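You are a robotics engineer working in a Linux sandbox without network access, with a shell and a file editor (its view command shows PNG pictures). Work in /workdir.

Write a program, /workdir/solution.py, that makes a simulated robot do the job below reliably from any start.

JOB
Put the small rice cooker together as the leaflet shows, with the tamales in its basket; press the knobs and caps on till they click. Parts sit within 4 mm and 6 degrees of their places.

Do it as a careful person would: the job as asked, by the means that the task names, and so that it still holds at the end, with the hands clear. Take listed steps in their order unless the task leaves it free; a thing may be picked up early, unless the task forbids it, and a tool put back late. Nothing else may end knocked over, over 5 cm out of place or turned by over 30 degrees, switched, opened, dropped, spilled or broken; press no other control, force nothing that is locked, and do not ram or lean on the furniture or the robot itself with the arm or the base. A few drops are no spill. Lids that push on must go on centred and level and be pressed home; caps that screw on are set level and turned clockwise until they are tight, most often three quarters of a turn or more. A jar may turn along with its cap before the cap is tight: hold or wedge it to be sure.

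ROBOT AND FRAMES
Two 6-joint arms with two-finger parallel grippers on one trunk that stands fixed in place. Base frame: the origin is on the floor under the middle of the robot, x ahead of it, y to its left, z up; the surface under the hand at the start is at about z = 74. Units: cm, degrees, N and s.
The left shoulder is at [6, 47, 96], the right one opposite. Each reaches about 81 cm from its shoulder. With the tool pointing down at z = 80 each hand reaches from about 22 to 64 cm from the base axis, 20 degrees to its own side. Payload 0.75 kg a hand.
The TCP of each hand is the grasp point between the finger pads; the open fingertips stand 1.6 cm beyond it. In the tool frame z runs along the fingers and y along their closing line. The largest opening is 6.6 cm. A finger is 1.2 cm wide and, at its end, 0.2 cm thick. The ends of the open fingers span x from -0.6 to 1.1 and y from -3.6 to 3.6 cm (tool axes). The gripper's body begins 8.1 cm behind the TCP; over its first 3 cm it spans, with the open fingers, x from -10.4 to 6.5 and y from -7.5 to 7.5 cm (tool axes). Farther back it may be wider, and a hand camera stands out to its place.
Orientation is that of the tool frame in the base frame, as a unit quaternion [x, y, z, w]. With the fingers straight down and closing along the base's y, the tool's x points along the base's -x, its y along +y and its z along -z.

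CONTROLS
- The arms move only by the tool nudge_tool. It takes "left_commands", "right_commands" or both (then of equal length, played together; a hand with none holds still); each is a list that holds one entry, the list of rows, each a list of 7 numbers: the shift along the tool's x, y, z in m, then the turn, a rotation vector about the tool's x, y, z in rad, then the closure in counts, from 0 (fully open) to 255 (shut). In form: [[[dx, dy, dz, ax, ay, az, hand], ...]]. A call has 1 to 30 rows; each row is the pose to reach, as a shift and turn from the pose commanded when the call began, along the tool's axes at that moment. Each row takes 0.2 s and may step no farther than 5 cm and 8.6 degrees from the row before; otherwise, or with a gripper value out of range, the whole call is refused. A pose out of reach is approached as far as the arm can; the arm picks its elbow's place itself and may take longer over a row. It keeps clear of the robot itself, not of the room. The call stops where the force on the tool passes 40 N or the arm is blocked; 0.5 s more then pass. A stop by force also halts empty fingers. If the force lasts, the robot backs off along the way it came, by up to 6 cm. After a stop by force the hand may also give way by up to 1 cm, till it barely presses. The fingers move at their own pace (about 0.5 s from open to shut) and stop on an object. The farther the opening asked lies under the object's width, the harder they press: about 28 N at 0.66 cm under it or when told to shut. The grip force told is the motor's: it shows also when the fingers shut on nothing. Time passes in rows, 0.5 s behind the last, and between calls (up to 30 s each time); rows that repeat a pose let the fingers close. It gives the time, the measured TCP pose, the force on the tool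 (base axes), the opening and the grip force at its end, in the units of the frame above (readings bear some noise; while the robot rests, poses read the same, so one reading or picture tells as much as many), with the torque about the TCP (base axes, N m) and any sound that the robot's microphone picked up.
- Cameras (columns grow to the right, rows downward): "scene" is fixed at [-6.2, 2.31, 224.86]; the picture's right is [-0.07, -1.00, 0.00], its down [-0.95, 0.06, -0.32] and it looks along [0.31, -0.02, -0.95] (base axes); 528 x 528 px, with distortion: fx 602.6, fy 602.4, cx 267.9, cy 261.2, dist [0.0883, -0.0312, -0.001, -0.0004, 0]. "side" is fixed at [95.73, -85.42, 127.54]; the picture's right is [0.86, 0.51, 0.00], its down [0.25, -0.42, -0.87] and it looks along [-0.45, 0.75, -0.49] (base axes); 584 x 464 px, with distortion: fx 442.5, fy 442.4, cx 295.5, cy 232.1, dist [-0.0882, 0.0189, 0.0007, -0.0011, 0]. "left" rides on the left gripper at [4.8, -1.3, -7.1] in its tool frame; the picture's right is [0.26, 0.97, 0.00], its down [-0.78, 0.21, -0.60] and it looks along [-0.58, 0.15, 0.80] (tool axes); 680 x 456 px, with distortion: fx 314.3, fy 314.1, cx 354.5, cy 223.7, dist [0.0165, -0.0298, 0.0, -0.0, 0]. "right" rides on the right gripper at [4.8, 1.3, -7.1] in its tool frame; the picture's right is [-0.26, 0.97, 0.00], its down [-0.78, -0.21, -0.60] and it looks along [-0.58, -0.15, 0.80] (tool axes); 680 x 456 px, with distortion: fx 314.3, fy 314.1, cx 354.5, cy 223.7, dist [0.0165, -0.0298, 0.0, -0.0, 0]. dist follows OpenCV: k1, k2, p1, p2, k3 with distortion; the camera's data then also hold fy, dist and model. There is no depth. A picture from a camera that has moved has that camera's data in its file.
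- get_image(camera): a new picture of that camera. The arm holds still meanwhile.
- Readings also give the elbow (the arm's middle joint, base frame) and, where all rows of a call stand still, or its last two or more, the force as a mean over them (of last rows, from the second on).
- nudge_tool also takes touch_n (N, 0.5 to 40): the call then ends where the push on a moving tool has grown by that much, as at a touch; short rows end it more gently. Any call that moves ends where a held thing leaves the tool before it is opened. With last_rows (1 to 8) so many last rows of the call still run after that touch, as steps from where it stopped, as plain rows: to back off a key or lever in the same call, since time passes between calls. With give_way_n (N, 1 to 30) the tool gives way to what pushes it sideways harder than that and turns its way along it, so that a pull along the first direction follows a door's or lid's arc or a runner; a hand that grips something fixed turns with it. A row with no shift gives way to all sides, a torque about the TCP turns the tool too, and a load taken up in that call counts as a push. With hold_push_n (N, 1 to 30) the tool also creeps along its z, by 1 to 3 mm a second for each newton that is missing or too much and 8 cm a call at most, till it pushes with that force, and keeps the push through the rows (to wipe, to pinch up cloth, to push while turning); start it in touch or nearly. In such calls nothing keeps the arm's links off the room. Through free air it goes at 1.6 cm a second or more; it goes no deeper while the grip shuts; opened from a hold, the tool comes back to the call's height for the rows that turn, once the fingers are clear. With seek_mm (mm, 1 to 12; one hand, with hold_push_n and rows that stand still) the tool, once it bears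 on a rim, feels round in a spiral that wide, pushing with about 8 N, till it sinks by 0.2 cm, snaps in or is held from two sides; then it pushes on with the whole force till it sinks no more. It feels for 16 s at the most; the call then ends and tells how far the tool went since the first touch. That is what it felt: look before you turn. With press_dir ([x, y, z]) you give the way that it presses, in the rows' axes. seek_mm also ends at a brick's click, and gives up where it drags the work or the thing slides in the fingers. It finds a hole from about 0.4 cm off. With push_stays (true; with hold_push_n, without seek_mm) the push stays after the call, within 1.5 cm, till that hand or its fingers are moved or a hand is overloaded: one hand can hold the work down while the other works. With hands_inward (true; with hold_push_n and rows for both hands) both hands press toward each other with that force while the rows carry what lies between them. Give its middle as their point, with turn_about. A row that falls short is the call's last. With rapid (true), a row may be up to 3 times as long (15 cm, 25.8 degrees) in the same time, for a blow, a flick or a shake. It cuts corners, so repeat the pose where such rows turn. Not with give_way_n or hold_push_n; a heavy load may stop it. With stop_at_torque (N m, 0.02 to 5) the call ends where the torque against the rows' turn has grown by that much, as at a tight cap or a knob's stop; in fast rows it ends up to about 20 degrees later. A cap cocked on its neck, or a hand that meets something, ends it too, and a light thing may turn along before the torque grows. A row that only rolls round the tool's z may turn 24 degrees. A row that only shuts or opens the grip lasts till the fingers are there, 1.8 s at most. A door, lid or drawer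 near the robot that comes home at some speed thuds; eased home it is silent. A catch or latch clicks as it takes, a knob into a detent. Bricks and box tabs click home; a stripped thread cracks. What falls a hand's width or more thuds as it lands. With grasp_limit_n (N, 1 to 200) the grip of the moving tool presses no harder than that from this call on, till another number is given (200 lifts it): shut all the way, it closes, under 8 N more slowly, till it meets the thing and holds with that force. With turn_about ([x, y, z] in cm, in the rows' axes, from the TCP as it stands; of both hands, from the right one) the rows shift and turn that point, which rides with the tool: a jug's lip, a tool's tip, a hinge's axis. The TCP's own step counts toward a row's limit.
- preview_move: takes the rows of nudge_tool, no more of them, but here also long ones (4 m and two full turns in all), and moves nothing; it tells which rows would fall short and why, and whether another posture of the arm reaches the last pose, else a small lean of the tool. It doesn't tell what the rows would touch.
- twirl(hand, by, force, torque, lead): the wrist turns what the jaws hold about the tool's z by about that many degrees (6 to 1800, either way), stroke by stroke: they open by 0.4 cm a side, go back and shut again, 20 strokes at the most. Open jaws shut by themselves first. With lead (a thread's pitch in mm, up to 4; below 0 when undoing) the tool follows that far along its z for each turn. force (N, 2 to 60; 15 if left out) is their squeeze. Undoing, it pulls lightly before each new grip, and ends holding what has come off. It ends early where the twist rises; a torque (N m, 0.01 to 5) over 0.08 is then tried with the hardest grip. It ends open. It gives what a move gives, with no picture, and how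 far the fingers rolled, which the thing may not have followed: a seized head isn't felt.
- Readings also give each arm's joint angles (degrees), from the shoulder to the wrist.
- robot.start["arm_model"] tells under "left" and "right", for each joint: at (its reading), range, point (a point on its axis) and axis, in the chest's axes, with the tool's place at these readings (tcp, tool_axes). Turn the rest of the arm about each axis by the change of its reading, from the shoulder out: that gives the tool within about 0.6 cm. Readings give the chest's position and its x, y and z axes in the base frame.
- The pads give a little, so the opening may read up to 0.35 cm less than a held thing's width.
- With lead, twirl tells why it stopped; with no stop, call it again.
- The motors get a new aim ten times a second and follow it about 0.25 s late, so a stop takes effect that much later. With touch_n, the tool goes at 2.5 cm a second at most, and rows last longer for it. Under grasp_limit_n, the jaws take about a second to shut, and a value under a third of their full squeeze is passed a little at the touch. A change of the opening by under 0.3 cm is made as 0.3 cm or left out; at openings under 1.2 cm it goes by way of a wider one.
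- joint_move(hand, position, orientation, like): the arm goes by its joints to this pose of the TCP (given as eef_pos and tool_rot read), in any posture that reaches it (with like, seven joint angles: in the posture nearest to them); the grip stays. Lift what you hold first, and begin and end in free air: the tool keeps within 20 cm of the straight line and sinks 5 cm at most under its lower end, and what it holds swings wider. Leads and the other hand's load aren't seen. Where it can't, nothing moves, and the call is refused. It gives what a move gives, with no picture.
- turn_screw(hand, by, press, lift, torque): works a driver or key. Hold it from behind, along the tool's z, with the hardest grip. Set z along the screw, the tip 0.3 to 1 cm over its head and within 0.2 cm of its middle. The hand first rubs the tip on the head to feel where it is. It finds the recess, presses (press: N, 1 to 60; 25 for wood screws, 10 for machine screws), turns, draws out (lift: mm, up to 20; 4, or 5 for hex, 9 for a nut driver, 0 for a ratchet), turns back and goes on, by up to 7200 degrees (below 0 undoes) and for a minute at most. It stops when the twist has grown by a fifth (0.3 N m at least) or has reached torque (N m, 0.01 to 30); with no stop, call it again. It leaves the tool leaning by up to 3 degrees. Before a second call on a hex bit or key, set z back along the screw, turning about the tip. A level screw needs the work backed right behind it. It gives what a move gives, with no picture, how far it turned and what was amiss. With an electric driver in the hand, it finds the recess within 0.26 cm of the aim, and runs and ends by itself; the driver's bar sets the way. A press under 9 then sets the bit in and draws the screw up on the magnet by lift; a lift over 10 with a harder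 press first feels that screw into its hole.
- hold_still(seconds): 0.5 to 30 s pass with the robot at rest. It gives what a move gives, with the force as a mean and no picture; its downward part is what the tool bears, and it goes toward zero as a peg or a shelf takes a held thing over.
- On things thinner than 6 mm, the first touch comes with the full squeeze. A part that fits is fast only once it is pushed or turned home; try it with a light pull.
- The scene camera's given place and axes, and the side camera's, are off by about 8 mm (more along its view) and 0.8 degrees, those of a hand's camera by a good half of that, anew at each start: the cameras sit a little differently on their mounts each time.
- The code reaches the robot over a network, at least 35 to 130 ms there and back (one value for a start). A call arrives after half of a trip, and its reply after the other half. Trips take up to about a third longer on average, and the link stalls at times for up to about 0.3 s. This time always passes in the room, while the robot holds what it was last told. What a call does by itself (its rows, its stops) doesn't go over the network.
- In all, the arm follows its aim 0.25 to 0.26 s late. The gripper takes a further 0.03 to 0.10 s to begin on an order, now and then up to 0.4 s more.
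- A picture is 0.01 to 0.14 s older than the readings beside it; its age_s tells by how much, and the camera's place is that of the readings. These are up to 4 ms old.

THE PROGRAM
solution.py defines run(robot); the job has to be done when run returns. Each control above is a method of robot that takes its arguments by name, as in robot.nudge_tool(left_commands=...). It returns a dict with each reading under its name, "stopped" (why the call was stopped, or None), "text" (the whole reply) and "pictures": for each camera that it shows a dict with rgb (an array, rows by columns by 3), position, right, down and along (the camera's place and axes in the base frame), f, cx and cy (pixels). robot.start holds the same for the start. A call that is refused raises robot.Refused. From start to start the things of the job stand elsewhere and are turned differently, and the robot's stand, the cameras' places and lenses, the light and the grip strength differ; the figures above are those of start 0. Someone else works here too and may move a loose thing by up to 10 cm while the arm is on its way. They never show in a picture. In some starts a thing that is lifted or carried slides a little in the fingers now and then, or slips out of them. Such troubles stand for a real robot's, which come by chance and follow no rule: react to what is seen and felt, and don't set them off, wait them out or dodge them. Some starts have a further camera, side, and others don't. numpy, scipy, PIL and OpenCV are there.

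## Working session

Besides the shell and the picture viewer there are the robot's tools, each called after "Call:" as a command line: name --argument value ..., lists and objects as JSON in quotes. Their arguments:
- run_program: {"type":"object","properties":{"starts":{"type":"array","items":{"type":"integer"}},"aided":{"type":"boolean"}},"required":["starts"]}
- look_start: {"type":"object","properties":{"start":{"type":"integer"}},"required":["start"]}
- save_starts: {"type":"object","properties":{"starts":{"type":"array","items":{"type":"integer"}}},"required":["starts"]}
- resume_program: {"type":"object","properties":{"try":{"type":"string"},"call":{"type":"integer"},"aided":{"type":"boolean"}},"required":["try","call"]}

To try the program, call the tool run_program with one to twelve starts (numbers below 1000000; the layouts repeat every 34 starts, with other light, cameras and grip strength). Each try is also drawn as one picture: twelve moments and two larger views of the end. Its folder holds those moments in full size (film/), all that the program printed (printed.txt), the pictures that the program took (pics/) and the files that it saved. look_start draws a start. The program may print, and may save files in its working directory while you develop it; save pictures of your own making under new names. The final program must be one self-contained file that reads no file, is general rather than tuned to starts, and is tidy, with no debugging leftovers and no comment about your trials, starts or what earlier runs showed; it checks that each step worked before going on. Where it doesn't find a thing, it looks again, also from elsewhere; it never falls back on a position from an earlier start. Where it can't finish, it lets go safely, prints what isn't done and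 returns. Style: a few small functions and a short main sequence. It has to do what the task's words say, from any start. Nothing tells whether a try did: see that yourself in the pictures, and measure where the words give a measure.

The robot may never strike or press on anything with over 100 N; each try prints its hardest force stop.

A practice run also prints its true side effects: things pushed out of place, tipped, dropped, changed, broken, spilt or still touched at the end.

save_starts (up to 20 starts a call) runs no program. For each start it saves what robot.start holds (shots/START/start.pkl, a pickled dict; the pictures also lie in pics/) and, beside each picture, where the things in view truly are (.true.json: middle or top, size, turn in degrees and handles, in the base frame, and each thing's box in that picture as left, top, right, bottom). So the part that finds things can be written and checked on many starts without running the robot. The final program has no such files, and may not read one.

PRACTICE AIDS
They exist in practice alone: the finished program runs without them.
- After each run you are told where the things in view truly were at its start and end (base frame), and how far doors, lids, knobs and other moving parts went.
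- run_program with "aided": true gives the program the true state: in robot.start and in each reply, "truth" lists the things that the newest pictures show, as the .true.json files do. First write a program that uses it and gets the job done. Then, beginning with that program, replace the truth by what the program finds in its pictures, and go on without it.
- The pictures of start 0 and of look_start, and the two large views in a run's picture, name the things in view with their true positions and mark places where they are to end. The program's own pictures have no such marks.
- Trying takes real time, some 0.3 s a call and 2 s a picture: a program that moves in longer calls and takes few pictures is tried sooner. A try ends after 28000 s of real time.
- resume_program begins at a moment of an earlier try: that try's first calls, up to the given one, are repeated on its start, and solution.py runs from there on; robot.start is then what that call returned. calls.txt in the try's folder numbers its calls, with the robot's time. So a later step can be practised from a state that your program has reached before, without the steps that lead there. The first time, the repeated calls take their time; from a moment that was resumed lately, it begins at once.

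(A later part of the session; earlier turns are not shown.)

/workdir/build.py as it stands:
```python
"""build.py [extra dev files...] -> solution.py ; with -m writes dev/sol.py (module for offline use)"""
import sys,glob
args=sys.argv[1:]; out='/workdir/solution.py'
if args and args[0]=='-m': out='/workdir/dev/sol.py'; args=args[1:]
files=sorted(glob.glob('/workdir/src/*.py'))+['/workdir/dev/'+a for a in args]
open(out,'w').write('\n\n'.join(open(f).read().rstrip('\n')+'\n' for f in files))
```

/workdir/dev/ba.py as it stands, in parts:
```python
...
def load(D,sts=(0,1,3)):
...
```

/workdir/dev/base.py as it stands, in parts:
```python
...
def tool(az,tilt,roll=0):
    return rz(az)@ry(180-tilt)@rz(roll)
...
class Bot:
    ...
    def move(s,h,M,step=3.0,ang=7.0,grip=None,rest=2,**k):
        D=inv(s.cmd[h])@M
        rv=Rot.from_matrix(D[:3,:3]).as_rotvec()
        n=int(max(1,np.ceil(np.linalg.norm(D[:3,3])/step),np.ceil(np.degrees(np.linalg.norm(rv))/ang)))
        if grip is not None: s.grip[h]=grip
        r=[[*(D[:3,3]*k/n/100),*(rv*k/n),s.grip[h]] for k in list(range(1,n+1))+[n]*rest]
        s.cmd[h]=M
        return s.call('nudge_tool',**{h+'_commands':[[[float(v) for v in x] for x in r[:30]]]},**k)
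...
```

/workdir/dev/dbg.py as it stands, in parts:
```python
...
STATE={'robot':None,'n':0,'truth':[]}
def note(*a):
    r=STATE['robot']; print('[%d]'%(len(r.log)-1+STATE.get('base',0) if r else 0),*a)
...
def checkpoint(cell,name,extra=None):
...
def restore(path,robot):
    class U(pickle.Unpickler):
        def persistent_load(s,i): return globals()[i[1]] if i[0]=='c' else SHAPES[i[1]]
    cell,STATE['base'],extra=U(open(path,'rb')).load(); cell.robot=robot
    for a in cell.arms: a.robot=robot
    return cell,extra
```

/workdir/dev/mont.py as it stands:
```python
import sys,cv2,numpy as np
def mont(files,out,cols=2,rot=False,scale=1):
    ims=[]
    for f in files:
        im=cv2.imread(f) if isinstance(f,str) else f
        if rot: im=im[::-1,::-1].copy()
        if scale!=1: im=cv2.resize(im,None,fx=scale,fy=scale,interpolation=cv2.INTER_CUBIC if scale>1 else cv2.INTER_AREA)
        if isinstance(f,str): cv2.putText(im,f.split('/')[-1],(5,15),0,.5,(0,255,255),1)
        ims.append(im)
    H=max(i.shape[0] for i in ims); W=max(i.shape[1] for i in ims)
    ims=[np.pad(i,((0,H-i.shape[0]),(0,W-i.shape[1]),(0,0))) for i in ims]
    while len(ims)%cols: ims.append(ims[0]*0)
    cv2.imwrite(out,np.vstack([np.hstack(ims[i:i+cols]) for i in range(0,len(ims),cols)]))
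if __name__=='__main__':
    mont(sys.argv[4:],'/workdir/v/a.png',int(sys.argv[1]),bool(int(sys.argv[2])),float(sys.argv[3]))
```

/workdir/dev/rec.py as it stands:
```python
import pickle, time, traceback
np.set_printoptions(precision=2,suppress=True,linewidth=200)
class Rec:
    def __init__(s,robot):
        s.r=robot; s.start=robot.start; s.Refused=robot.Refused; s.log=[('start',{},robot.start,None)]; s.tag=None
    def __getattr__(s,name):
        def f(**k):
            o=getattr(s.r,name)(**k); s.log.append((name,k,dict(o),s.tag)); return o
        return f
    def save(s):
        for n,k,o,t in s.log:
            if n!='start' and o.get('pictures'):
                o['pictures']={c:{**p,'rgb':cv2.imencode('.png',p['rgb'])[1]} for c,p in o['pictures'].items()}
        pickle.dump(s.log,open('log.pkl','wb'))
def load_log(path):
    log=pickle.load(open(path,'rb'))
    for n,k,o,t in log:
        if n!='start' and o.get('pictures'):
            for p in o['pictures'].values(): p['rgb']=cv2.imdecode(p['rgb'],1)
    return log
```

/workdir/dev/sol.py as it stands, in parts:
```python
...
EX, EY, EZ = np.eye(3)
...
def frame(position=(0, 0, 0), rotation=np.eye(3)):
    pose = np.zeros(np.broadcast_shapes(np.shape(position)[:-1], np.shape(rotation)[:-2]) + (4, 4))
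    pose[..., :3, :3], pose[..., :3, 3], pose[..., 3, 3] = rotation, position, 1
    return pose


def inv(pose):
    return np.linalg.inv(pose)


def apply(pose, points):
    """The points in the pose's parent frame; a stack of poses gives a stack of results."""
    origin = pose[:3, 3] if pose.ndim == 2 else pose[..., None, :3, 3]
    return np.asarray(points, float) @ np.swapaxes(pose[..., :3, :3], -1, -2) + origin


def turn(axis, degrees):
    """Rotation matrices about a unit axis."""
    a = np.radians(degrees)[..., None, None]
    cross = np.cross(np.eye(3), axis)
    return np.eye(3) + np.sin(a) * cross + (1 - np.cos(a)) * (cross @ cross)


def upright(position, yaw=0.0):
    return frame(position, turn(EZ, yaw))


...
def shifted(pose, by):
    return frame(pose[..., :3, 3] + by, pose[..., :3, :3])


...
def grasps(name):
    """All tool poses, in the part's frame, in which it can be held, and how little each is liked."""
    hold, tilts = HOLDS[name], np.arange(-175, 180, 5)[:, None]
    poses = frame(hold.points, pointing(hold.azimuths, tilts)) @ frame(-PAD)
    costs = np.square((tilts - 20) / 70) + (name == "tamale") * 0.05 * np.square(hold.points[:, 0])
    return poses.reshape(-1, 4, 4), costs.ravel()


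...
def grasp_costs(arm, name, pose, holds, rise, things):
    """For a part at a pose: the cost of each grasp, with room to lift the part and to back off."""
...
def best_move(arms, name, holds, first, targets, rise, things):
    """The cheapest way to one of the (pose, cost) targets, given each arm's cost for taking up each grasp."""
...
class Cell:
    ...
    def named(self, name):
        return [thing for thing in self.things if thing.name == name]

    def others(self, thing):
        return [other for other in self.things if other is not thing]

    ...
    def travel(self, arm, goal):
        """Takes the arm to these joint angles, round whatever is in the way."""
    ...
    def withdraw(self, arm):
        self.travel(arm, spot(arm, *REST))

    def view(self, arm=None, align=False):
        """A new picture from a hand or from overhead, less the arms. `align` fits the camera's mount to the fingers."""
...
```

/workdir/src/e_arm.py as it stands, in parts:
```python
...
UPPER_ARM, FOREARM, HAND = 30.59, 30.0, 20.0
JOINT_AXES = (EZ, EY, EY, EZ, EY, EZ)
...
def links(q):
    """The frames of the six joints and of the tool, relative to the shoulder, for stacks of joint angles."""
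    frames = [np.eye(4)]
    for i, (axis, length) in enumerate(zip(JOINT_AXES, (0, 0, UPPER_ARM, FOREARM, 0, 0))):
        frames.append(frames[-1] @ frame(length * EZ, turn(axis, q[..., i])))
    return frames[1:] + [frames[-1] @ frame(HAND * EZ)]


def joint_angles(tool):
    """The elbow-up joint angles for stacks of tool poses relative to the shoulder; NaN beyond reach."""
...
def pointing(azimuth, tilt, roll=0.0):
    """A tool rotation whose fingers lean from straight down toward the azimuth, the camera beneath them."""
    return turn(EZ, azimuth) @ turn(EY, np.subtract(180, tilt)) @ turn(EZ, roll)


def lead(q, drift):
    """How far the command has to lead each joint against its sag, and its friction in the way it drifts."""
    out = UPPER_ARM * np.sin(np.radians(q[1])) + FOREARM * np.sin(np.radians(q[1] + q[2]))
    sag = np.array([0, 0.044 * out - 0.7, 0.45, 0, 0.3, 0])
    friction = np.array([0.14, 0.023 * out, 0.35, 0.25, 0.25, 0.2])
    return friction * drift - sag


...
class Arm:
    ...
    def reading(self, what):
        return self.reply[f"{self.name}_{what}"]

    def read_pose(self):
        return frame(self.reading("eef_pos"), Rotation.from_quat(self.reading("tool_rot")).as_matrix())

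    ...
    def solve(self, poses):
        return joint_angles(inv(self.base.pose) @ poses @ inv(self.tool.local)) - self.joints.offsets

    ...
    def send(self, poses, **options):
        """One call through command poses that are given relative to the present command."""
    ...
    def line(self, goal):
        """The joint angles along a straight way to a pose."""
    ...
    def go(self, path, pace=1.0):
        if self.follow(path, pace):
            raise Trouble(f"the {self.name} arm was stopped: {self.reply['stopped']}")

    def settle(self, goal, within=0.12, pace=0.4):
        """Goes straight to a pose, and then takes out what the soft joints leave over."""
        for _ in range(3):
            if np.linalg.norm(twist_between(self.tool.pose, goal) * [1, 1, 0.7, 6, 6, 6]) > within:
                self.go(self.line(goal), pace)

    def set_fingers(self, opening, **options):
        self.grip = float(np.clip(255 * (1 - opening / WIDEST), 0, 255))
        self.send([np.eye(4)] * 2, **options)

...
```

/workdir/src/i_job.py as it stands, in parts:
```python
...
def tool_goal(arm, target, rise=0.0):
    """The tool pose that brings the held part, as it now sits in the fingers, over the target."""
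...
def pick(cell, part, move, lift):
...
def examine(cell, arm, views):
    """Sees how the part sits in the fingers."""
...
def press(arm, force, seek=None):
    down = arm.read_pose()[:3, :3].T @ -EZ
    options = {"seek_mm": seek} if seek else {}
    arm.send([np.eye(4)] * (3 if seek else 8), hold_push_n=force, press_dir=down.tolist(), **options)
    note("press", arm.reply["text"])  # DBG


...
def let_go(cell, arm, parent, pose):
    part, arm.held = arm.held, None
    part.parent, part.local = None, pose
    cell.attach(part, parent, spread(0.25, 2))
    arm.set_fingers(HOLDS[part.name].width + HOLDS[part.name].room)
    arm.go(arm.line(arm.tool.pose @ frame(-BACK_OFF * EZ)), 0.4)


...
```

View /workdir/v/a.png

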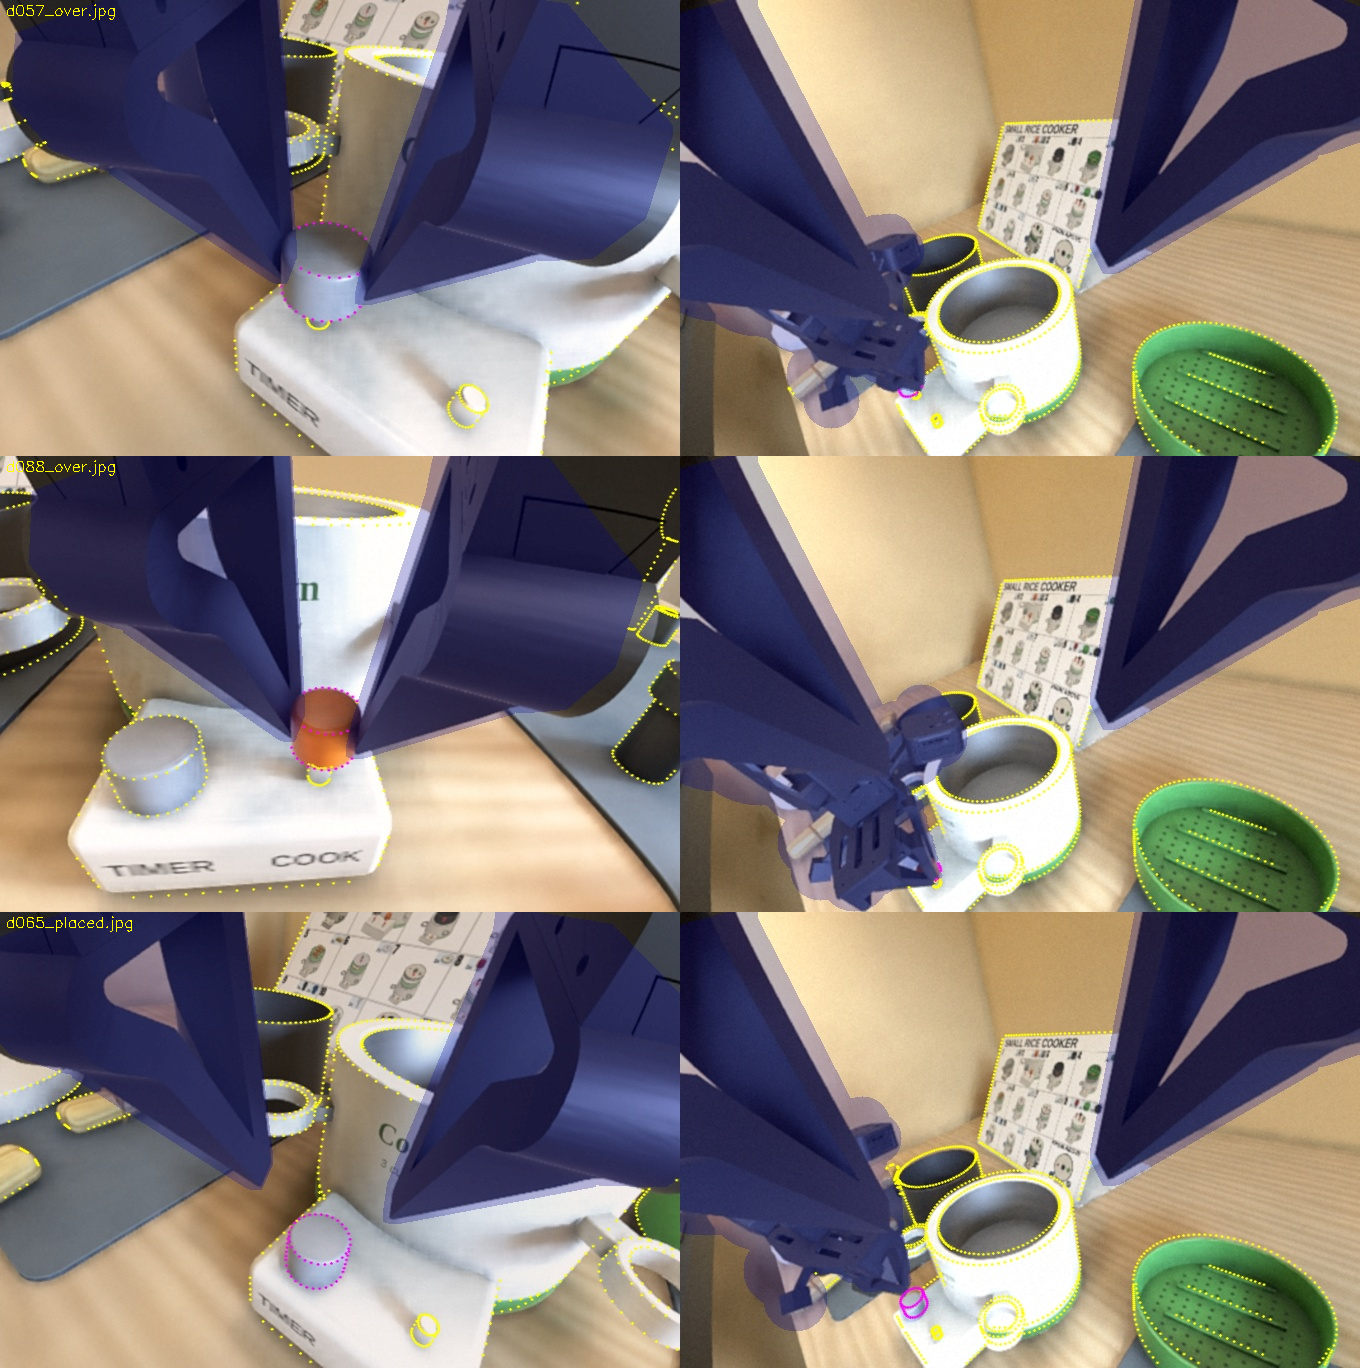

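```bash
cd /workdir/dev; cat > k1.py <<'E'
from off import *
def pose(o,h): return frame(o[h+'_eef_pos'],Rotation.from_quat(o[h+'_tool_rot']).as_matrix())
def jac(q):
    *J,tool=links(q); A=[j[:3,:3]@a for j,a in zip(J,JOINT_AXES)]
    return np.array([np.r_[np.cross(a,tool[:3,3]-j[:3,3])/100,a] for j,a in zip(J,A)]).T
def chain(f):
    log=pickle.load(open(f,'rb')); out=[]
    for h,s in(('left',1),('right',-1)):
        S=inv(frame(np.add(log[0][2]['chest position'],(6,47*s,0)))); cmd=pose(log[0][2],h); qp=joint_angles(S@cmd); ok=True; cp=qp
        for i,(n,k,o,t) in enumerate(log):
            if n!='nudge_tool' or h+'_commands' not in k: continue
            r=np.array(k[h+'_commands'][0][-1]); cmd=cmd@frame(r[:3]*100,Rotation.from_rotvec(r[3:6]).as_matrix())
            if 'hold_push_n' in k: ok=False
            q=joint_angles(S@pose(o,h)); qc=joint_angles(S@cmd)
            F=np.r_[o.get(h+'_mean force',o[h+'_contact_force']),o[h+'_torque']]
            if ok: out.append((h,i,q,qc,jac(q).T@F,q-qp,o[h+'_opening'],qc-cp))
            qp=q; cp=qc
    return out
if __name__=='__main__':
    D=[d for f in sorted(glob.glob('../runs/00[89]*/log.pkl')) for d in chain(f)]
    q,qc,tau,dq=(np.array([d[i] for d in D]) for i in(2,3,4,5))
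    out=UPPER_ARM*np.sin(np.radians(q[:,1]))+FOREARM*np.sin(np.radians(q[:,1]+q[:,2]))
    for j in range(6):
        e=np.radians(qc[:,j]-q[:,j]); m=np.abs(dq[:,j])>1
        A=np.c_[np.sign(dq[:,j]),np.sign(dq[:,j])*out,np.ones(len(e)),out][m]
        ce=np.linalg.lstsq(A,np.degrees(e[m]),rcond=None)[0]; ct=np.linalg.lstsq(A,tau[m,j],rcond=None)[0]
        print(j,m.sum(),'err',ce.round(4),np.std(np.degrees(e[m])-A@ce).round(2),'tau',ct.round(4),np.std(tau[m,j]-A@ct).round(3),'kp',((ct[0]+40*ct[1])/np.radians(ce[0]+40*ce[1])).round())
E
OMP_NUM_THREADS=1 python - <<'E'
import numpy as np; np.set_printoptions(precision=4,suppress=True)
import runpy,sys; sys.argv=['k1']; 
import off; np.set_printoptions(precision=4,suppress=True); runpy.run_path('k1.py',run_name='__main__')
E
```

```text
0 192 err [-0.3329  0.0071  0.0784 -0.0006] 0.33 tau [ 0.0615 -0.0058  0.0039  0.0003] 0.268 kp 194.0
1 184 err [ 0.4218  0.0146  0.9782 -0.0311] 0.32 tau [ 0.2857 -0.0013 -0.7177  0.0322] 0.435 kp 13.0
2 194 err [ 0.3522  0.0019 -0.4189  0.0056] 0.31 tau [-1.4844 -0.0291 -0.2641  0.0096] 0.441 kp -355.0
3 108 err [ 0.2435 -0.0053  0.0191 -0.0043] 0.54 tau [ 0.1206 -0.0035 -0.0164  0.0006] 0.155 kp -33.0
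4 189 err [ 0.2636 -0.001   0.4709 -0.0122] 0.24 tau [-0.3679  0.0198 -2.2252  0.0612] 1.352 kp 109.0
5 166 err [ 0.4422 -0.0089  0.0958 -0.0006] 0.44 tau [-0.0064 -0.0001  0.0056 -0.0002] 0.023 kp -8.0
```

```bash
cd /workdir/dev; cat > k2.py <<'E'
from k1 import *
np.set_printoptions(precision=3,suppress=True)
def pairs(f):
    log=pickle.load(open(f,'rb')); out=[]
    for h,s in(('left',1),('right',-1)):
        S=inv(frame(np.add(log[0][2]['chest position'],(6,47*s,0)))); prev=None; drift=np.zeros(6)
        for i,(n,k,o,t) in enumerate(log):
            if n!='nudge_tool' or h+'_commands' not in k: continue
            q=joint_angles(S@pose(o,h)); F=np.r_[o.get(h+'_mean force',o[h+'_contact_force']),o[h+'_torque']]
            if prev is not None and 'hold_push_n' not in k:
                r=np.array(k[h+'_commands'][0][-1]); c0=prev[0]+lead(prev[0],drift)
                c1=joint_angles(links(c0)[-1]@frame(r[:3]*100,Rotation.from_rotvec(r[3:6]).as_matrix()))
                if np.abs(q-prev[0]).max()<12 and np.abs(r[:6]).max()>0: out.append((q,(q-c1)-(prev[0]-c0),F-prev[1],prev[0],prev[1],F))
            if prev is not None: drift=np.clip(drift+(q-prev[0])/.1,-1,1)
            prev=(q,F)
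    return out
P=pairs('../runs/009_start0/log.pkl'); print(len(P))
for name,M,sl in (('pos LS',lambda J:np.linalg.pinv(J[:3].T),slice(0,3)),('6x6 F',lambda J:np.linalg.inv(J.T)[:3],slice(0,3)),('6x6 M',lambda J:np.linalg.inv(J.T)[3:],slice(3,6)),('rot LS',lambda J:np.linalg.pinv(J[3:].T),slice(3,6))):
    A=np.vstack([M(jac(p[0]))*np.radians(p[1]) for p in P]); y=np.concatenate([p[2][sl] for p in P])
    k=np.linalg.lstsq(A,y,rcond=None)[0]; print(name,k,np.std(y),np.std(y-A@k))
for p in P[:14]: print(p[0].round(),p[1].round(1),p[2].round(1),(jac(p[0]).T@p[2]).round(1))
E
OMP_NUM_THREADS=1 python k2.py
```

```text
40
pos LS [119.211 103.531 497.526 153.067 256.737   0.   ] 8.867673030295052 4.187891545645426
6x6 F [119.625  79.196  73.884  56.297  -5.831 -31.241] 8.867673030295052 3.372346331598607
6x6 M [-1.536  2.557 -3.481  3.629 12.576  0.856] 0.15909009938466384 0.13446352662143948
rot LS [10.353  3.357 -4.104  6.318 40.321  8.943] 0.15909009938466384 0.135490981189603
[ -62.   63.   58.   12.   71. -127.] [-0.4  0.1 -1.1  0.3  0.6 -0.5] [  4.6 -14.3   6.2  -0.1  -0.2   0. ] [-1.9 -6.3 -6.6  0.1 -2.8 -0.1]
[ -62.   62.   58.   12.   70. -127.] [-0.1  1.7  0.2 -0.6 -0.1 -0. ] [ 1.3 -3.5 -8.4  0.   0.1 -0. ] [-0.4  3.5  0.7 -0.4 -1.   0. ]
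[ -62.   63.   58.   12.   70. -127.] [ 0.3 -1.9  0.4 -0.1 -0.3  0.5] [-8.2 17.1  5.1 -0.4 -0.2 -0.1] [ 1.1  0.9  4.9  0.   3.4 -0. ]
[ -62.   62.   59.   13.   69. -124.] [ 0.4  2.3 -0.3  0.6  0.1 -0.8] [ 12.2 -18.2  -6.6   0.6   0.1   0.1] [ 0.3 -0.6 -5.6  0.8 -3.9 -0. ]
[ -62.   62.   59.   12.   70. -123.] [ 0.1 -2.3  0.5  0.4 -0.2  0.1] [-7.8 19.7  8.1 -0.5 -0.1 -0. ] [ 2.  -0.2  5.   0.1  4.  -0.1]
[ -62.   60.   58.   12.   72. -122.] [-0.1  2.7 -0.3 -0.8  0.   0.5] [  4.2 -13.6  -9.4   0.3   0.2   0. ] [-1.8  2.4 -2.3 -0.6 -2.8  0. ]
[ -62.   54.   56.   11.   80. -120.] [-0.   0.  -0.   0.1  0.2 -0.2] [-2.1  5.2 -0.4 -0.2 -0.1 -0. ] [ 0.4  0.6  1.5  0.   0.8 -0. ]
[-59.  57.  57.  18.  63. -87.] [ 0.3  2.3 -0.7 -0.2  0.   0.3] [ 12.9 -18.8  -5.4  -0.   -0.   -0.1] [-0.6 -0.5 -5.7  0.5 -4.5  0. ]
[-59.  58.  57.  19.  63. -88.] [ 0.1 -2.7  1.3 -0.  -1.  -0.1] [-11.1  19.4   4.8  -0.3  -0.1  -0.1] [ 1.5  0.5  5.3 -0.2  4.1 -0. ]
[-59.  58.  56.  20.  64. -87.] [-0.1  0.2 -0.3  0.4  0.3 -0.1] [-0.7 -0.3 -0.2 -0.  -0.1 -0.1] [-0.5  0.1  0.  -0.  -0.1  0. ]
[-61.  54.  56.  19.  67. -88.] [ 0.2  1.9 -0.2  0.3 -0.1 -0.2] [ 1.1 -0.9 -3.2  0.  -0.1 -0. ] [ 0.2  1.6  0.5  0.  -0.3  0. ]
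[-61.  50.  49.  18.  77. -84.] [ 0.   0.5 -0.4 -0.   0.3 -0.3] [ 2.5 -2.9 -4.3  0.  -0.2 -0.1] [ 0.1  2.1  0.4  0.1 -0.8  0. ]
[ -8.  61.  49. -17.  68.  78.] [ 0.  -0.1 -0.7  0.2  0.2  0.1] [11.1 -1.9  1.6 -0.   0.2 -0. ] [ 0.4 -2.4 -3.6 -0.4 -2.1 -0. ]
[-10.  65.  51. -18.  61.  79.] [ 0.4 -0.1 -0.1  0.1  0.7 -0.2] [-6.1  2.9  5.4  0.1 -0.   0. ] [ 0.7 -1.8  0.5  0.3  1.1 -0. ]
```

```bash
cd /workdir
cat > dev/m2.py <<'E'
def run(robot):
    r=Rec(robot); STATE['robot']=r
    try:
        cell,_=restore('/workdir/runs/009_start0/ck_0.pkl',r); a=cell.arms[1]
        def show(tag):
            o=a.reply; note(tag,np.array(a.reading('eef_pos')),a.q,np.array(o.get('right_mean force',o['right_contact_force'])),np.array(o['right_torque']),o['stopped'])
        a.set_fingers(0)
        for az,tilt,pt in ((-13,35,(68,-62)),(-50,35,(62,-63))):
            goal=frame((*pt,74),pointing(az,tilt))@frame((-.88,0,-1.64))
            cell.travel(a,a.solve(shifted(goal,6*EZ))); a.go(a.line(shifted(goal,1.0*EZ)),.4); a.go(a.line(shifted(goal,0.0*EZ)),.3); show('touch')
            cur=np.zeros(3); R=a.read_pose()[:3,:3]; r.tag='id'
            for d in [(0,0,-1),(0,0,-2),(0,0,-3),(0,0,-4),(-1,0,-4),(-2,0,-4),(-2,0,-6),(-2,1,-6),(-2,-1,-6),(-1,0,-3),(0,0,0)]:
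                w=R.T@(np.array(d)-cur); cur=np.array(d,float)
                s=a.send([frame(w/2)]+[frame(w)]*4); show(str(d))
                if s: break
            r.tag=None; a.go(a.line(shifted(goal,4*EZ)),.4); a.go(a.line(shifted(goal,0.3*EZ)),.3); show('again')
            down=(a.read_pose()[:3,:3].T@-EZ).tolist()
            a.send([np.eye(4)]*20,hold_push_n=25,press_dir=down,push_stays=True); show('hold25'); r.hold_still(seconds=1); a.reply=r.log[-1][2]; show('still')
            a.go(a.line(shifted(goal,6*EZ)),.4); show('up')
        cell.withdraw(a)
        body=cell.named('body')[0]; holds,dis=grasps('body'); target=upright((0,0,0))@frame(body.pose[:3,3]+(0,-2,0),turn(EZ,40)@body.pose[:3,:3])
        first=[dis+grasp_costs(x,'body',body.pose,holds,2,cell.others(body)) for x in cell.arms]
        m=best_move(cell.arms,'body',holds,first,[(target,0)],2,cell.others(body)); note(m.cost,m.arm.name,m.grasp)
        pick(cell,body,m,1.0); a=m.arm; note(a.reply['text'])
        a.settle(tool_goal(a,target,.5),.3); note(a.reading('contact_force')); examine(cell,a,[cell.view(a)]); press(a,3); let_go(cell,a,None,target); cell.withdraw(a); cell.view()
    except Exception: traceback.print_exc(file=__import__('sys').stdout)
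    r.save()
E
sed -i 's/    note("press", arm.reply\["text"\])  # DBG/    note("press", force, seek, "t", arm.reply["t"], [v for k, v in arm.reply.items() if k.startswith(("the ", "heard", "stopped"))])  # DBG/' src/i_job.py
python build.py rec.py dbg.py m2.py; head -45 runs/009_start0/calls.txt | tail -10 | cut -c1-150
```

```text
36 57.9 s get_image
37 60.4 s nudge_tool
38 73.2 s nudge_tool
39 77.4 s nudge_tool
40 77.5 s get_image
41 79.7 s nudge_tool
42 81.2 s nudge_tool
43 82.2 s nudge_tool
44 82.2 s get_image
45 84.0 s nudge_tool
```

Call:
resume_program --try "009_start0" --call 37 --aided true

```text
start 0: the program ran to its end; ended at 137 s after 42 calls; force stops 4, the hardest at 40 N; side effects: none; picture: runs/010_start0/film.png
truly, at the start (base frame, cm): small cooker body middle [49.1, -0.1, 79.7], turned -90.0 degrees; small inner pot middle [55.4, 22.0, 79.1], turned -90.0 degrees; steamer basket middle [60.3, -22.9, 76.9], turned 95.0 degrees; tamale middle [30.8, 21.5, 75.5], turned -170.0 degrees; tamale middle [53.5, 47.7, 75.4], turned 60.0 degrees; tamale middle [42.1, 26.2, 75.5], turned -180.0 degrees; inner lid middle [36.1, -39.0, 77.0], turned 38.0 degrees; outer lid middle [35.6, 39.6, 76.3], turned 6.0 degrees; float valve middle [64.6, 36.8, 75.3], turned -113.0 degrees; drip cup middle [31.8, -23.0, 76.8], turned 86.0 degrees; paddle holder middle [41.5, -22.2, 77.4], turned -91.0 degrees; rice paddle middle [62.3, -42.9, 82.9], turned -174.0 degrees; lid knob middle [52.7, 37.7, 75.5], turned -125.0 degrees; vent cap middle [57.2, -55.6, 74.8], turned 123.0 degrees; timer knob middle [32.4, 4.5, 74.9], turned 115.0 degrees; button cap middle [60.4, 32.3, 75.2], turned -88.0 degrees
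truly, at the end (base frame, cm): small cooker body middle [50.1, -4.0, 79.7], turned -48.0 degrees; small inner pot middle [55.4, 22.0, 79.1], turned -90.0 degrees; steamer basket middle [60.3, -22.9, 76.9], turned 95.0 degrees; tamale middle [30.8, 21.5, 75.5], turned -170.0 degrees; tamale middle [53.5, 47.7, 75.4], turned 60.0 degrees; tamale middle [42.1, 26.2, 75.5], turned -180.0 degrees; inner lid middle [36.1, -39.0, 77.0], turned 38.0 degrees; outer lid middle [35.6, 39.6, 76.3], turned 6.0 degrees; float valve middle [64.6, 36.8, 75.3], turned -113.0 degrees; drip cup middle [31.8, -23.0, 76.8], turned 86.0 degrees; paddle holder middle [41.5, -22.2, 77.4], turned -91.0 degrees; rice paddle middle [62.3, -42.9, 82.9], turned -174.0 degrees; lid knob middle [52.7, 37.7, 75.5], turned -125.0 degrees; vent cap middle [57.2, -55.6, 74.8], turned 123.0 degrees; timer knob middle [32.4, 4.5, 74.9], turned 115.0 degrees; button cap middle [60.4, 32.3, 75.2], turned -88.0 degrees
3  27.95  82.76] [-9.2  1.3  3.6] [-0.05  0.    0.  ] None
[55] (0, 0, -1) [ 61.92 -62.6   76.34] [ -7.96  57.69  74.67 -55.66  27.87  84.27] [-12.23   4.29  11.67] [ 0.    0.25 -0.17] None
[56] (0, 0, -2) [ 62.22 -62.59  76.29] [ -7.79  58.09  74.38 -57.59  27.64  86.2 ] [-22.66   7.97  22.79] [ 0.01  0.49 -0.25] None
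[57] (0, 0, -3) [ 62.46 -62.49  76.34] [ -7.58  58.28  74.16 -58.75  27.57  87.54] [-25.73   9.2   27.57] [0.08 0.   0.08] stopped in row 4 (right hand): the force on the tool passed its limit at 40 N (the readings are from after the stop); the commanded pose is now the measured one
[59] again [ 61.76 -62.56  77.19] [ -7.95  56.4   75.09 -53.77  28.54  81.9 ] [-8.2  0.8  3.7] [-0.08  0.15 -0.19] None
[60] hold25 [ 62.59 -62.48  76.39] [ -7.73  58.31  73.77 -57.31  27.39  85.8 ] [-17.57   4.65  14.83] [ 0.07 -0.11  0.15] stopped in row 8 (right hand): the force on the tool passed its limit at 40 N (the readings are from after the stop); the commanded pose is now the measured one
[61] still [ 62.57 -62.49  76.38] [ -7.73  58.31  73.77 -57.31  27.39  85.8 ] [ 1.48 -0.08 -0.24] [ 0.05 -0.11  0.09] None
[62] up [ 61.34 -62.67  82.81] [ -7.82  49.4   75.68 -46.07  33.76  73.19] [ 5.2  0.2 -4.4] [ 0.02 -0.16  0.1 ] None
[63] 0.0 right [[-0.32 -0.94  0.12  7.95]
 [-0.88  0.34  0.32 -2.91]
 [-0.34  0.   -0.94 10.86]
 [ 0.    0.    0.    1.  ]]
[66] pick body 0.66  | err [0. 0. 0.] T0
[68] pick body 0.63  | err [0. 0. 0.] T0
[69] grip 1.4 27.7
[71] held body 0.57  | err [0. 0. 0.] T1 hand [-0.07  0.05  0.16] [ 1.1 -1.4 -0.8]
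[71] t: 122.2
left_eef_pos: [21.81, 27.71, 106.01]
left_tool_rot: [0.382, 0.924, -0.003, 0.0]
left_contact_force: [-0.4, 0.7, 0.1]
left_torque: [0.0, 0.01, 0.01]
left_opening: 6.59
left_finger_force: 0.1
left_joint angles: [50.5, -20.9, 0.0, 111.2, 0.3, 89.5, 5.5]
left_elbow: [2.7, 51.0, 126.2]
right_eef_pos: [48.58, -7.05, 85.93]
right_tool_rot: [0.156, 0.967, -0.037, 0.2]
right_contact_force: [-2.4, -4.3, -10.3]
right_torque: [-0.19, -0.29, -0.06]
right_opening: 1.38
right_finger_force: 27.5
right_joint angles: [50.5, 47.7, 0.0, 56.9, -23.6, 68.9, 76.2]
right_elbow: [22.68, -26.8, 111.8]
right joints allow a turn about the tool's z of: [100.0, -250.0]
chest position: [0.0, 0.01, 95.99]
chest axes: [[1.0, 0.0, -0.0001], [0.0, 1.0, 0.0], [0.0001, 0.0, 1.0]]
stops so far: 4, the hardest at 40 N
[73] [1.8, 3.5, -11.0]
[74] held body 0.51  | err [0. 0. 0.] T1 hand [ 0.03  0.15 -0.  ] [ 0.8 -2.9 -1. ]
[75] press 3 None t 130.8 [None]
```

```bash
cd /workdir; head -22 runs/010_start0/printed.txt | cut -c1-150
```

```text
[42] touch [ 67.51 -61.66  76.63] [-13.2   62.02  64.25  -2.36  16.78  -1.01] [-4.9  1.6  3.5] [0.   0.22 0.02] None
[43] (0, 0, -1) [ 67.62 -61.68  76.2 ] [-13.26  62.64  64.2   -1.79  15.71  -1.52] [-13.34   3.7    9.5 ] [0.03 0.32 0.05] None
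[44] (0, 0, -2) [ 67.95 -61.74  76.15] [-13.23  63.12  63.67  -2.01  15.03  -1.27] [-21.1    5.    17.87] [0.11 0.48 0.01] None
[45] (0, 0, -3) [ 68.28 -61.81  76.1 ] [-13.23  63.58  63.31  -2.12  13.99  -1.12] [-25.31   5.67  24.52] [ 0.15  0.55 -0.03] None
[46] (0, 0, -4) [ 68.58 -61.98  76.12] [-13.43  64.03  62.51  -0.62  13.89  -1.53] [-26.8   7.3  24.3] [-0.01  0.15  0.01] stopped in row 3 (right han
[48] again [ 67.37 -61.93  77.12] [-13.38  61.33  64.48  -3.23  17.39  -0.7 ] [-9.7  2.2  3.1] [ 0.01  0.24 -0.01] None
[49] hold25 [ 68.05 -62.14  76.21] [-13.5   63.36  63.04  -2.69  15.38  -0.83] [-15.16   3.82   9.27] [ 0.07 -0.04 -0.08] stopped in row 7 (right hand
[50] still [ 68.04 -62.13  76.23] [-13.5   63.36  63.04  -2.69  15.38  -0.83] [ 2.34 -0.36  2.82] [ 0.06  0.04 -0.05] None
[51] up [ 67.12 -61.77  82.98] [-13.27  54.25  65.56  -2.56  23.28  -1.34] [ 8.3 -2.5 -4.6] [-0.03 -0.22  0.02] None
[54] touch [ 61.81 -62.59  76.62] [ -8.08  57.15  74.88 -54.23  27.95  82.76] [-9.2  1.3  3.6] [-0.05  0.    0.  ] None
[55] (0, 0, -1) [ 61.92 -62.6   76.34] [ -7.96  57.69  74.67 -55.66  27.87  84.27] [-12.23   4.29  11.67] [ 0.    0.25 -0.17] None
[56] (0, 0, -2) [ 62.22 -62.59  76.29] [ -7.79  58.09  74.38 -57.59  27.64  86.2 ] [-22.66   7.97  22.79] [ 0.01  0.49 -0.25] None
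[57] (0, 0, -3) [ 62.46 -62.49  76.34] [ -7.58  58.28  74.16 -58.75  27.57  87.54] [-25.73   9.2   27.57] [0.08 0.   0.08] stopped in row 4 (right han
[59] again [ 61.76 -62.56  77.19] [ -7.95  56.4   75.09 -53.77  28.54  81.9 ] [-8.2  0.8  3.7] [-0.08  0.15 -0.19] None
[60] hold25 [ 62.59 -62.48  76.39] [ -7.73  58.31  73.77 -57.31  27.39  85.8 ] [-17.57   4.65  14.83] [ 0.07 -0.11  0.15] stopped in row 8 (right hand
[61] still [ 62.57 -62.49  76.38] [ -7.73  58.31  73.77 -57.31  27.39  85.8 ] [ 1.48 -0.08 -0.24] [ 0.05 -0.11  0.09] None
[62] up [ 61.34 -62.67  82.81] [ -7.82  49.4   75.68 -46.07  33.76  73.19] [ 5.2  0.2 -4.4] [ 0.02 -0.16  0.1 ] None
[63] 0.0 right [[-0.32 -0.94  0.12  7.95]
 [-0.88  0.34  0.32 -2.91]
 [-0.34  0.   -0.94 10.86]
 [ 0.    0.    0.    1.  ]]
[66] pick body 0.66  | err [0. 0. 0.] T0
```

```bash
cd /workdir/dev; cat > k3.py <<'E'
from k1 import *
np.set_printoptions(precision=2,suppress=True)
log=pickle.load(open('../runs/010_start0/log.pkl','rb')); h='right'; S=inv(frame((6,-47,96)))
for i0 in (5,17):
    o=log[i0][2]; q0=joint_angles(S@pose(o,h)); c0=q0+lead(q0,np.array([0,1,0,0,-1,0])); cmd=links(c0)[-1]; F0=np.r_[o.get(h+'_mean force',o[h+'_contact_force']),0,0,0]
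    for n,k,o,t in log[i0+1:i0+4]:
        if o['stopped']: break
        r=np.array(k[h+'_commands'][0][-1]); cmd=cmd@frame(r[:3]*100); c=joint_angles(cmd); q=joint_angles(S@pose(o,h))
        F=np.r_[o[h+'_mean force'],0,0,0]; e=(q-c)-(q0-c0); tau=jac(q).T@(F-F0)
        print('defl',e,'tau',tau,'k',tau/np.radians(e),'Fs',(F-F0)[:3],np.array(o[h+'_torque']))
E
OMP_NUM_THREADS=1 python k3.py
```

```text
defl [-0.06 -0.65  0.27  0.72 -0.12 -0.66] tau [ 0.06 -2.08  0.77  0.01  0.65  0.  ] k [ -54.78  184.02  163.84    0.54 -316.3    -0.  ] Fs [-8.44  2.1   6.  ] [0.03 0.32 0.05]
defl [-0.03 -1.46  0.13  0.65  0.11 -0.57] tau [-0.28 -5.87  0.34 -0.02  0.83 -0.  ] k [527.31 229.58 150.46  -2.07 447.68   0.  ] Fs [-16.2    3.4   14.37] [0.11 0.48 0.01]
defl [-0.03 -2.34  0.23  0.7  -0.07 -0.6 ] tau [-0.49 -9.32 -0.73 -0.04  0.58  0.  ] k [1048.03  228.43 -178.18   -3.43 -464.92   -0.  ] Fs [-20.41   4.07  21.02] [ 0.15  0.55 -0.03]
defl [ 0.11 -0.79  0.08  0.22  0.51 -0.36] tau [ 1.2  -3.97 -1.33 -0.15  0.01 -0.  ] k [ 604.22  289.06 -913.74  -38.5     0.87    0.  ] Fs [-3.03  2.99  8.07] [ 0.    0.25 -0.17]
defl [ 0.27 -1.73  0.15 -0.03  0.82 -0.3 ] tau [ 1.65 -8.29 -1.   -0.12  1.03 -0.  ] k [ 351.59  273.97 -389.62  200.92   71.97    0.  ] Fs [-13.46   6.67  19.19] [ 0.01  0.49 -0.25]
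```

```bash
cd /workdir
cat > dev/m2.py <<'E'
def jac(q):
    *J,tool=links(q); A=[j[:3,:3]@a for j,a in zip(J,JOINT_AXES)]; tip=apply(tool,(.88,0,1.64))
    return np.array([np.cross(a,tip-j[:3,3])/100 for j,a in zip(J,A)]).T
def run(robot):
    r=Rec(robot); STATE['robot']=r; data=[]
    try:
        cell,_=restore('/workdir/runs/009_start0/ck_0.pkl',r); a=cell.arms[1]
        a.set_fingers(0); K=np.array([200,265,227,20,37,10.])
        for az,tilt,pt in ((-13,25,(66,-62)),(-50,25,(60,-63)),(20,25,(64,-62))):
            goal=frame((*pt,74),pointing(az,tilt))@frame((-.88,0,-1.64))
            cell.travel(a,a.solve(shifted(goal,6*EZ))); a.go(a.line(shifted(goal,1.0*EZ)),.4); a.go(a.line(shifted(goal,-.3*EZ)),.3)
            q0=a.q; c0=q0+lead(q0,a.drift); cur=c0; E=np.eye(6); note('q0',q0,a.reading('contact_force')); p0=a.read_pose()
            for f,d in [(8,0),(16,0),(16,.6*E[0]),(16,-.6*E[0]),(16,1.2*E[2]),(16,-1.2*E[2]),(16,4*E[3]),(16,-4*E[3]),(16,3*E[4]),(16,-3*E[4]),(16,0),(26,0),(0,0)]:
                c=c0+np.degrees(jac(q0).T@(-f*EZ)/K)+d
                P=inv(links(cur)[-1])@links(np.linspace(cur,c,5)[1:])[-1]; cur=c
                s=a.send([*P,P[-1],P[-1],P[-1]]); F=np.array(a.reply.get('right_mean force',a.reading('contact_force')))
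                note(f,np.round(np.sum(d),1),'dp',apply(a.read_pose(),(.88,0,1.64))-apply(p0,(.88,0,1.64)),'defl',a.q-c-(q0-c0),F,bool(s)); data.append((tilt+az,a.q,c,F,a.reading('torque'),s))
                if s: break
            a.go(a.line(shifted(goal,6*EZ)),.4)
    except Exception: traceback.print_exc(file=__import__('sys').stdout)
    pickle.dump(data,open('data.pkl','wb')); print('\n'*60)
E
python build.py rec.py dbg.py m2.py
```

```text
(no output)
```

Call:
resume_program --try "009_start0" --call 37

```text
start 0: the program ran to its end; ended at 148 s after 44 calls; force stops 3, the hardest at 53 N; side effects: none; picture: runs/011_start0/film.png
truly, at the start (base frame, cm): small cooker body middle [49.1, -0.1, 79.7], turned -90.0 degrees; small inner pot middle [55.4, 22.0, 79.1], turned -90.0 degrees; steamer basket middle [60.3, -22.9, 76.9], turned 95.0 degrees; tamale middle [30.8, 21.5, 75.5], turned -170.0 degrees; tamale middle [53.5, 47.7, 75.4], turned 60.0 degrees; tamale middle [42.1, 26.2, 75.5], turned -180.0 degrees; inner lid middle [36.1, -39.0, 77.0], turned 38.0 degrees; outer lid middle [35.6, 39.6, 76.3], turned 6.0 degrees; float valve middle [64.6, 36.8, 75.3], turned -113.0 degrees; drip cup middle [31.8, -23.0, 76.8], turned 86.0 degrees; paddle holder middle [41.5, -22.2, 77.4], turned -91.0 degrees; rice paddle middle [62.3, -42.9, 82.9], turned -174.0 degrees; lid knob middle [52.7, 37.7, 75.5], turned -125.0 degrees; vent cap middle [57.2, -55.6, 74.8], turned 123.0 degrees; timer knob middle [32.4, 4.5, 74.9], turned 115.0 degrees; button cap middle [60.4, 32.3, 75.2], turned -88.0 degrees
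truly, at the end (base frame, cm): small cooker body middle [49.1, -0.1, 79.7], turned -90.0 degrees; small inner pot middle [55.4, 22.0, 79.1], turned -90.0 degrees; steamer basket middle [60.3, -22.9, 76.9], turned 95.0 degrees; tamale middle [30.8, 21.5, 75.5], turned -170.0 degrees; tamale middle [53.5, 47.7, 75.4], turned 60.0 degrees; tamale middle [42.1, 26.2, 75.5], turned -180.0 degrees; inner lid middle [36.1, -39.0, 77.0], turned 38.0 degrees; outer lid middle [35.6, 39.6, 76.3], turned 6.0 degrees; float valve middle [64.6, 36.8, 75.3], turned -113.0 degrees; drip cup middle [31.8, -23.0, 76.8], turned 86.0 degrees; paddle holder middle [41.5, -22.2, 77.4], turned -91.0 degrees; rice paddle middle [62.3, -42.9, 82.9], turned -174.0 degrees; lid knob middle [52.7, 37.7, 75.5], turned -125.0 degrees; vent cap middle [57.2, -55.6, 74.8], turned 123.0 degrees; timer knob middle [32.4, 4.5, 74.9], turned 115.0 degrees; button cap middle [60.4, 32.3, 75.2], turned -88.0 degrees
 False
[51] 16 3.0 dp [-1.03  0.11 -0.19] defl [-0.18 -2.46 -1.26  0.23 -2.18 -0.17] [11.93 -3.46 16.56] False
[52] 16 -3.0 dp [-0.89  0.13 -0.18] defl [-0.24 -2.71 -0.44  0.66  2.25  0.1 ] [-11.    3.9  11.6] True
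[56] q0 [-10.98  56.2   72.95 -31.76  32.51  60.  ] [-9.5, 2.6, 4.5]
[57] 8 0 dp [ 0.12 -0.01 -0.06] defl [-0.12 -0.86 -0.68 -0.69 -0.96  0.25] [ 1.57  0.22 11.51] False
[58] 16 0 dp [ 0.11 -0.02 -0.07] defl [-0.18 -1.83 -1.31 -1.45 -1.5   0.62] [ 3.91 -2.87 15.02] False
[59] 16 0.6 dp [ 0.07 -0.02 -0.06] defl [-0.71 -1.81 -1.39 -1.65 -1.18  0.88] [ 1.58 -5.01 13.34] False
[60] 16 -0.6 dp [ 0.04 -0.06 -0.07] defl [ 0.29 -1.81 -1.5  -0.73 -1.15  0.05] [ 6.67 -0.01 15.16] False
[61] 16 1.2 dp [ 0.06 -0.02 -0.07] defl [-0.22 -2.01 -2.07 -1.8  -1.99  1.05] [22.15 -6.13 15.09] False
[62] 16 -1.2 dp [ 0.01 -0.08 -0.09] defl [-0.3  -1.76 -0.39 -0.76 -0.94  0.14] [-9.87  1.73 16.84] False
[63] 16 4.0 dp [-0.02 -0.1  -0.1 ] defl [-0.9  -1.91 -1.6  -2.06 -1.26  0.65] [10.73 -7.49 15.95] False
[64] 16 -4.0 dp [ 0.05 -0.02 -0.06] defl [ 0.48 -1.71 -1.17 -0.6  -0.91  0.95] [ 2.66  2.89 16.22] False
[65] 16 3.0 dp [-0.47 -0.03 -0.09] defl [ 0.06 -1.86 -1.54 -1.41 -2.23  0.84] [11.47 -3.23 13.91] False
[66] 16 -3.0 dp [-0.44 -0.02 -0.07] defl [-0.43 -2.3  -0.72 -0.13  2.09 -0.6 ] [-19.02   6.87  34.63] True
[70] q0 [-19.39  62.17  60.49  20.5   38.7  -56.12] [-10.5, 3.5, 3.6]
[71] 8 0 dp [ 0.04 -0.06 -0.06] defl [ 0.11 -0.94 -0.72  0.24 -0.9  -0.04] [-5.16  1.64  8.74] False
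[72] 16 0 dp [ 0.06 -0.09 -0.09] defl [ 0.17 -1.9  -1.47  0.66 -1.61  0.04] [11.17 -3.98 15.15] False
[73] 16 0.6 dp [ 0.04 -0.03 -0.08] defl [-0.36 -1.92 -1.48  0.53 -1.47 -0.02] [ 9.97 -5.71 14.06] False
[74] 16 -0.6 dp [ 0.03 -0.05 -0.08] defl [ 0.8  -1.91 -1.51  0.58 -1.41 -0.31] [ 7.68  0.29 14.63] False
[75] 16 1.2 dp [-0.01 -0.   -0.1 ] defl [ 0.26 -2.13 -2.13  0.75 -2.08 -0.04] [18.4  -5.29 15.01] False
[76] 16 -1.2 dp [-0.04  0.01 -0.13] defl [ 0.28 -1.7  -0.81  0.04 -0.58  0.32] [-12.19   3.9   18.1 ] False
[77] 16 4.0 dp [-0.07  0.01 -0.18] defl [-0.52 -1.59 -1.72 -0.49 -0.58  0.02] [ 4.2  -6.35 18.63] False
[78] 16 -4.0 dp [-0.01 -0.02 -0.05] defl [ 0.89 -2.03 -1.64  1.55 -1.31 -0.2 ] [ 9.78  1.05 16.92] False
[79] 16 3.0 dp [-0.71  0.21 -0.11] defl [-0.01 -1.95 -1.9   0.32 -1.43 -0.38] [ 9.15 -3.24 14.05] False
[80] 16 -3.0 dp [-0.52  0.16 -0.06] defl [ 0.11 -2.34 -0.95  0.57  2.7   0.86] [-15.94   3.79  28.41] True
```

```bash
cd /workdir/dev; head -10 ../runs/011_start0/printed.txt | cut -c1-130; cat > k4.py <<'E'
from off import *
from scipy.optimize import least_squares
np.set_printoptions(precision=2,suppress=True)
D=[d for d in pickle.load(open('../runs/011_start0/data.pkl','rb')) if not d[5]]
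def jac(q,pt=(.88,0,1.64)):
    *J,tool=links(q); A=[j[:3,:3]@a for j,a in zip(J,JOINT_AXES)]; tip=apply(tool,pt)
    return np.array([np.cross(a,tip-j[:3,3])/100 for j,a in zip(J,A)]).T
g=np.array([d[0] for d in D]); G=np.array([g==u for u in np.unique(g)],float).T
e=np.radians([d[1]-d[2] for d in D]); tau=np.array([jac(d[1]).T@d[3] for d in D])
for j in range(5):
    A=np.c_[tau[:,j],G]; c=np.linalg.lstsq(A,e[:,j],rcond=None)[0]; A2=np.c_[e[:,j],G]; c2=np.linalg.lstsq(A2,tau[:,j],rcond=None)[0]
    print(j,'k',round(1/c[0]),round(c2[0]),'res deg',np.degrees(np.std(e[:,j]-A@c)).round(2))
for name,M in (('pos LS',lambda q:np.linalg.pinv(jac(q,(0,0,0)).T)),('3x3',lambda q:np.c_[np.linalg.inv(jac(q,(0,0,0))[:,:3].T),np.zeros((3,3))])):
    A=np.vstack([np.c_[M(d[1])[:,:5]*ee[:5],np.kron(gg,np.eye(3))] for d,ee,gg in zip(D,e,G)]); y=np.concatenate([d[3] for d in D])
    k=np.linalg.lstsq(A,y,rcond=None)[0]; print(name,k[:5],np.std(y-A@k))
E
OMP_NUM_THREADS=1 python k4.py
```

```text
[42] q0 [-13.94  62.53  59.84  -2.31  30.54  -1.84] [1.4, 0.3, 3.1]
[43] 8 0 dp [-0.04 -0.02 -0.14] defl [-0.13 -0.94 -0.67  0.45 -1.22 -0.08] [10.18 -2.4   8.92] False
[44] 16 0 dp [-0.25  0.02 -0.17] defl [-0.16 -2.09 -1.33  0.47 -1.7  -0.23] [11.12 -3.56 14.59] False
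[45] 16 0.6 dp [-0.27  0.04 -0.17] defl [-0.63 -2.11 -1.29 -0.16 -1.65  0.01] [ 8.2  -4.69 14.6 ] False
[46] 16 -0.6 dp [-0.29  0.01 -0.17] defl [ 0.42 -2.15 -1.19  0.48 -1.77 -0.26] [11.47 -0.47 15.13] False
[47] 16 1.2 dp [-0.36  0.02 -0.18] defl [-0.17 -2.27 -2.14  0.36 -1.9   0.07] [24.51 -7.   15.79] False
[48] 16 -1.2 dp [-0.41  0.02 -0.19] defl [-0.15 -2.04 -0.43  0.27 -0.76  0.02] [-5.58  0.84 15.6 ] False
[49] 16 4.0 dp [-0.45  0.   -0.25] defl [-0.87 -2.03 -1.5  -0.19 -0.9  -0.57] [ 8.21 -6.39 17.73] False
[50] 16 -4.0 dp [-0.37  0.04 -0.13] defl [ 0.58 -2.2  -1.23  0.63 -1.31  0.47] [14.4  -0.24 17.12] False
[51] 16 3.0 dp [-1.03  0.11 -0.19] defl [-0.18 -2.46 -1.26  0.23 -2.18 -0.17] [11.93 -3.46 16.56] False
0 k 191 180 res deg 0.1
1 k 504 274 res deg 0.24
2 k 435 376 res deg 0.17
3 k 49 38 res deg 0.22
4 k 291 150 res deg 0.31
pos LS [151.85 233.52 303.51 206.22 172.18] 1.9144438067903358
3x3 [181.83 167.76 250.7   -0.     0.  ] 2.6142928000625316
```

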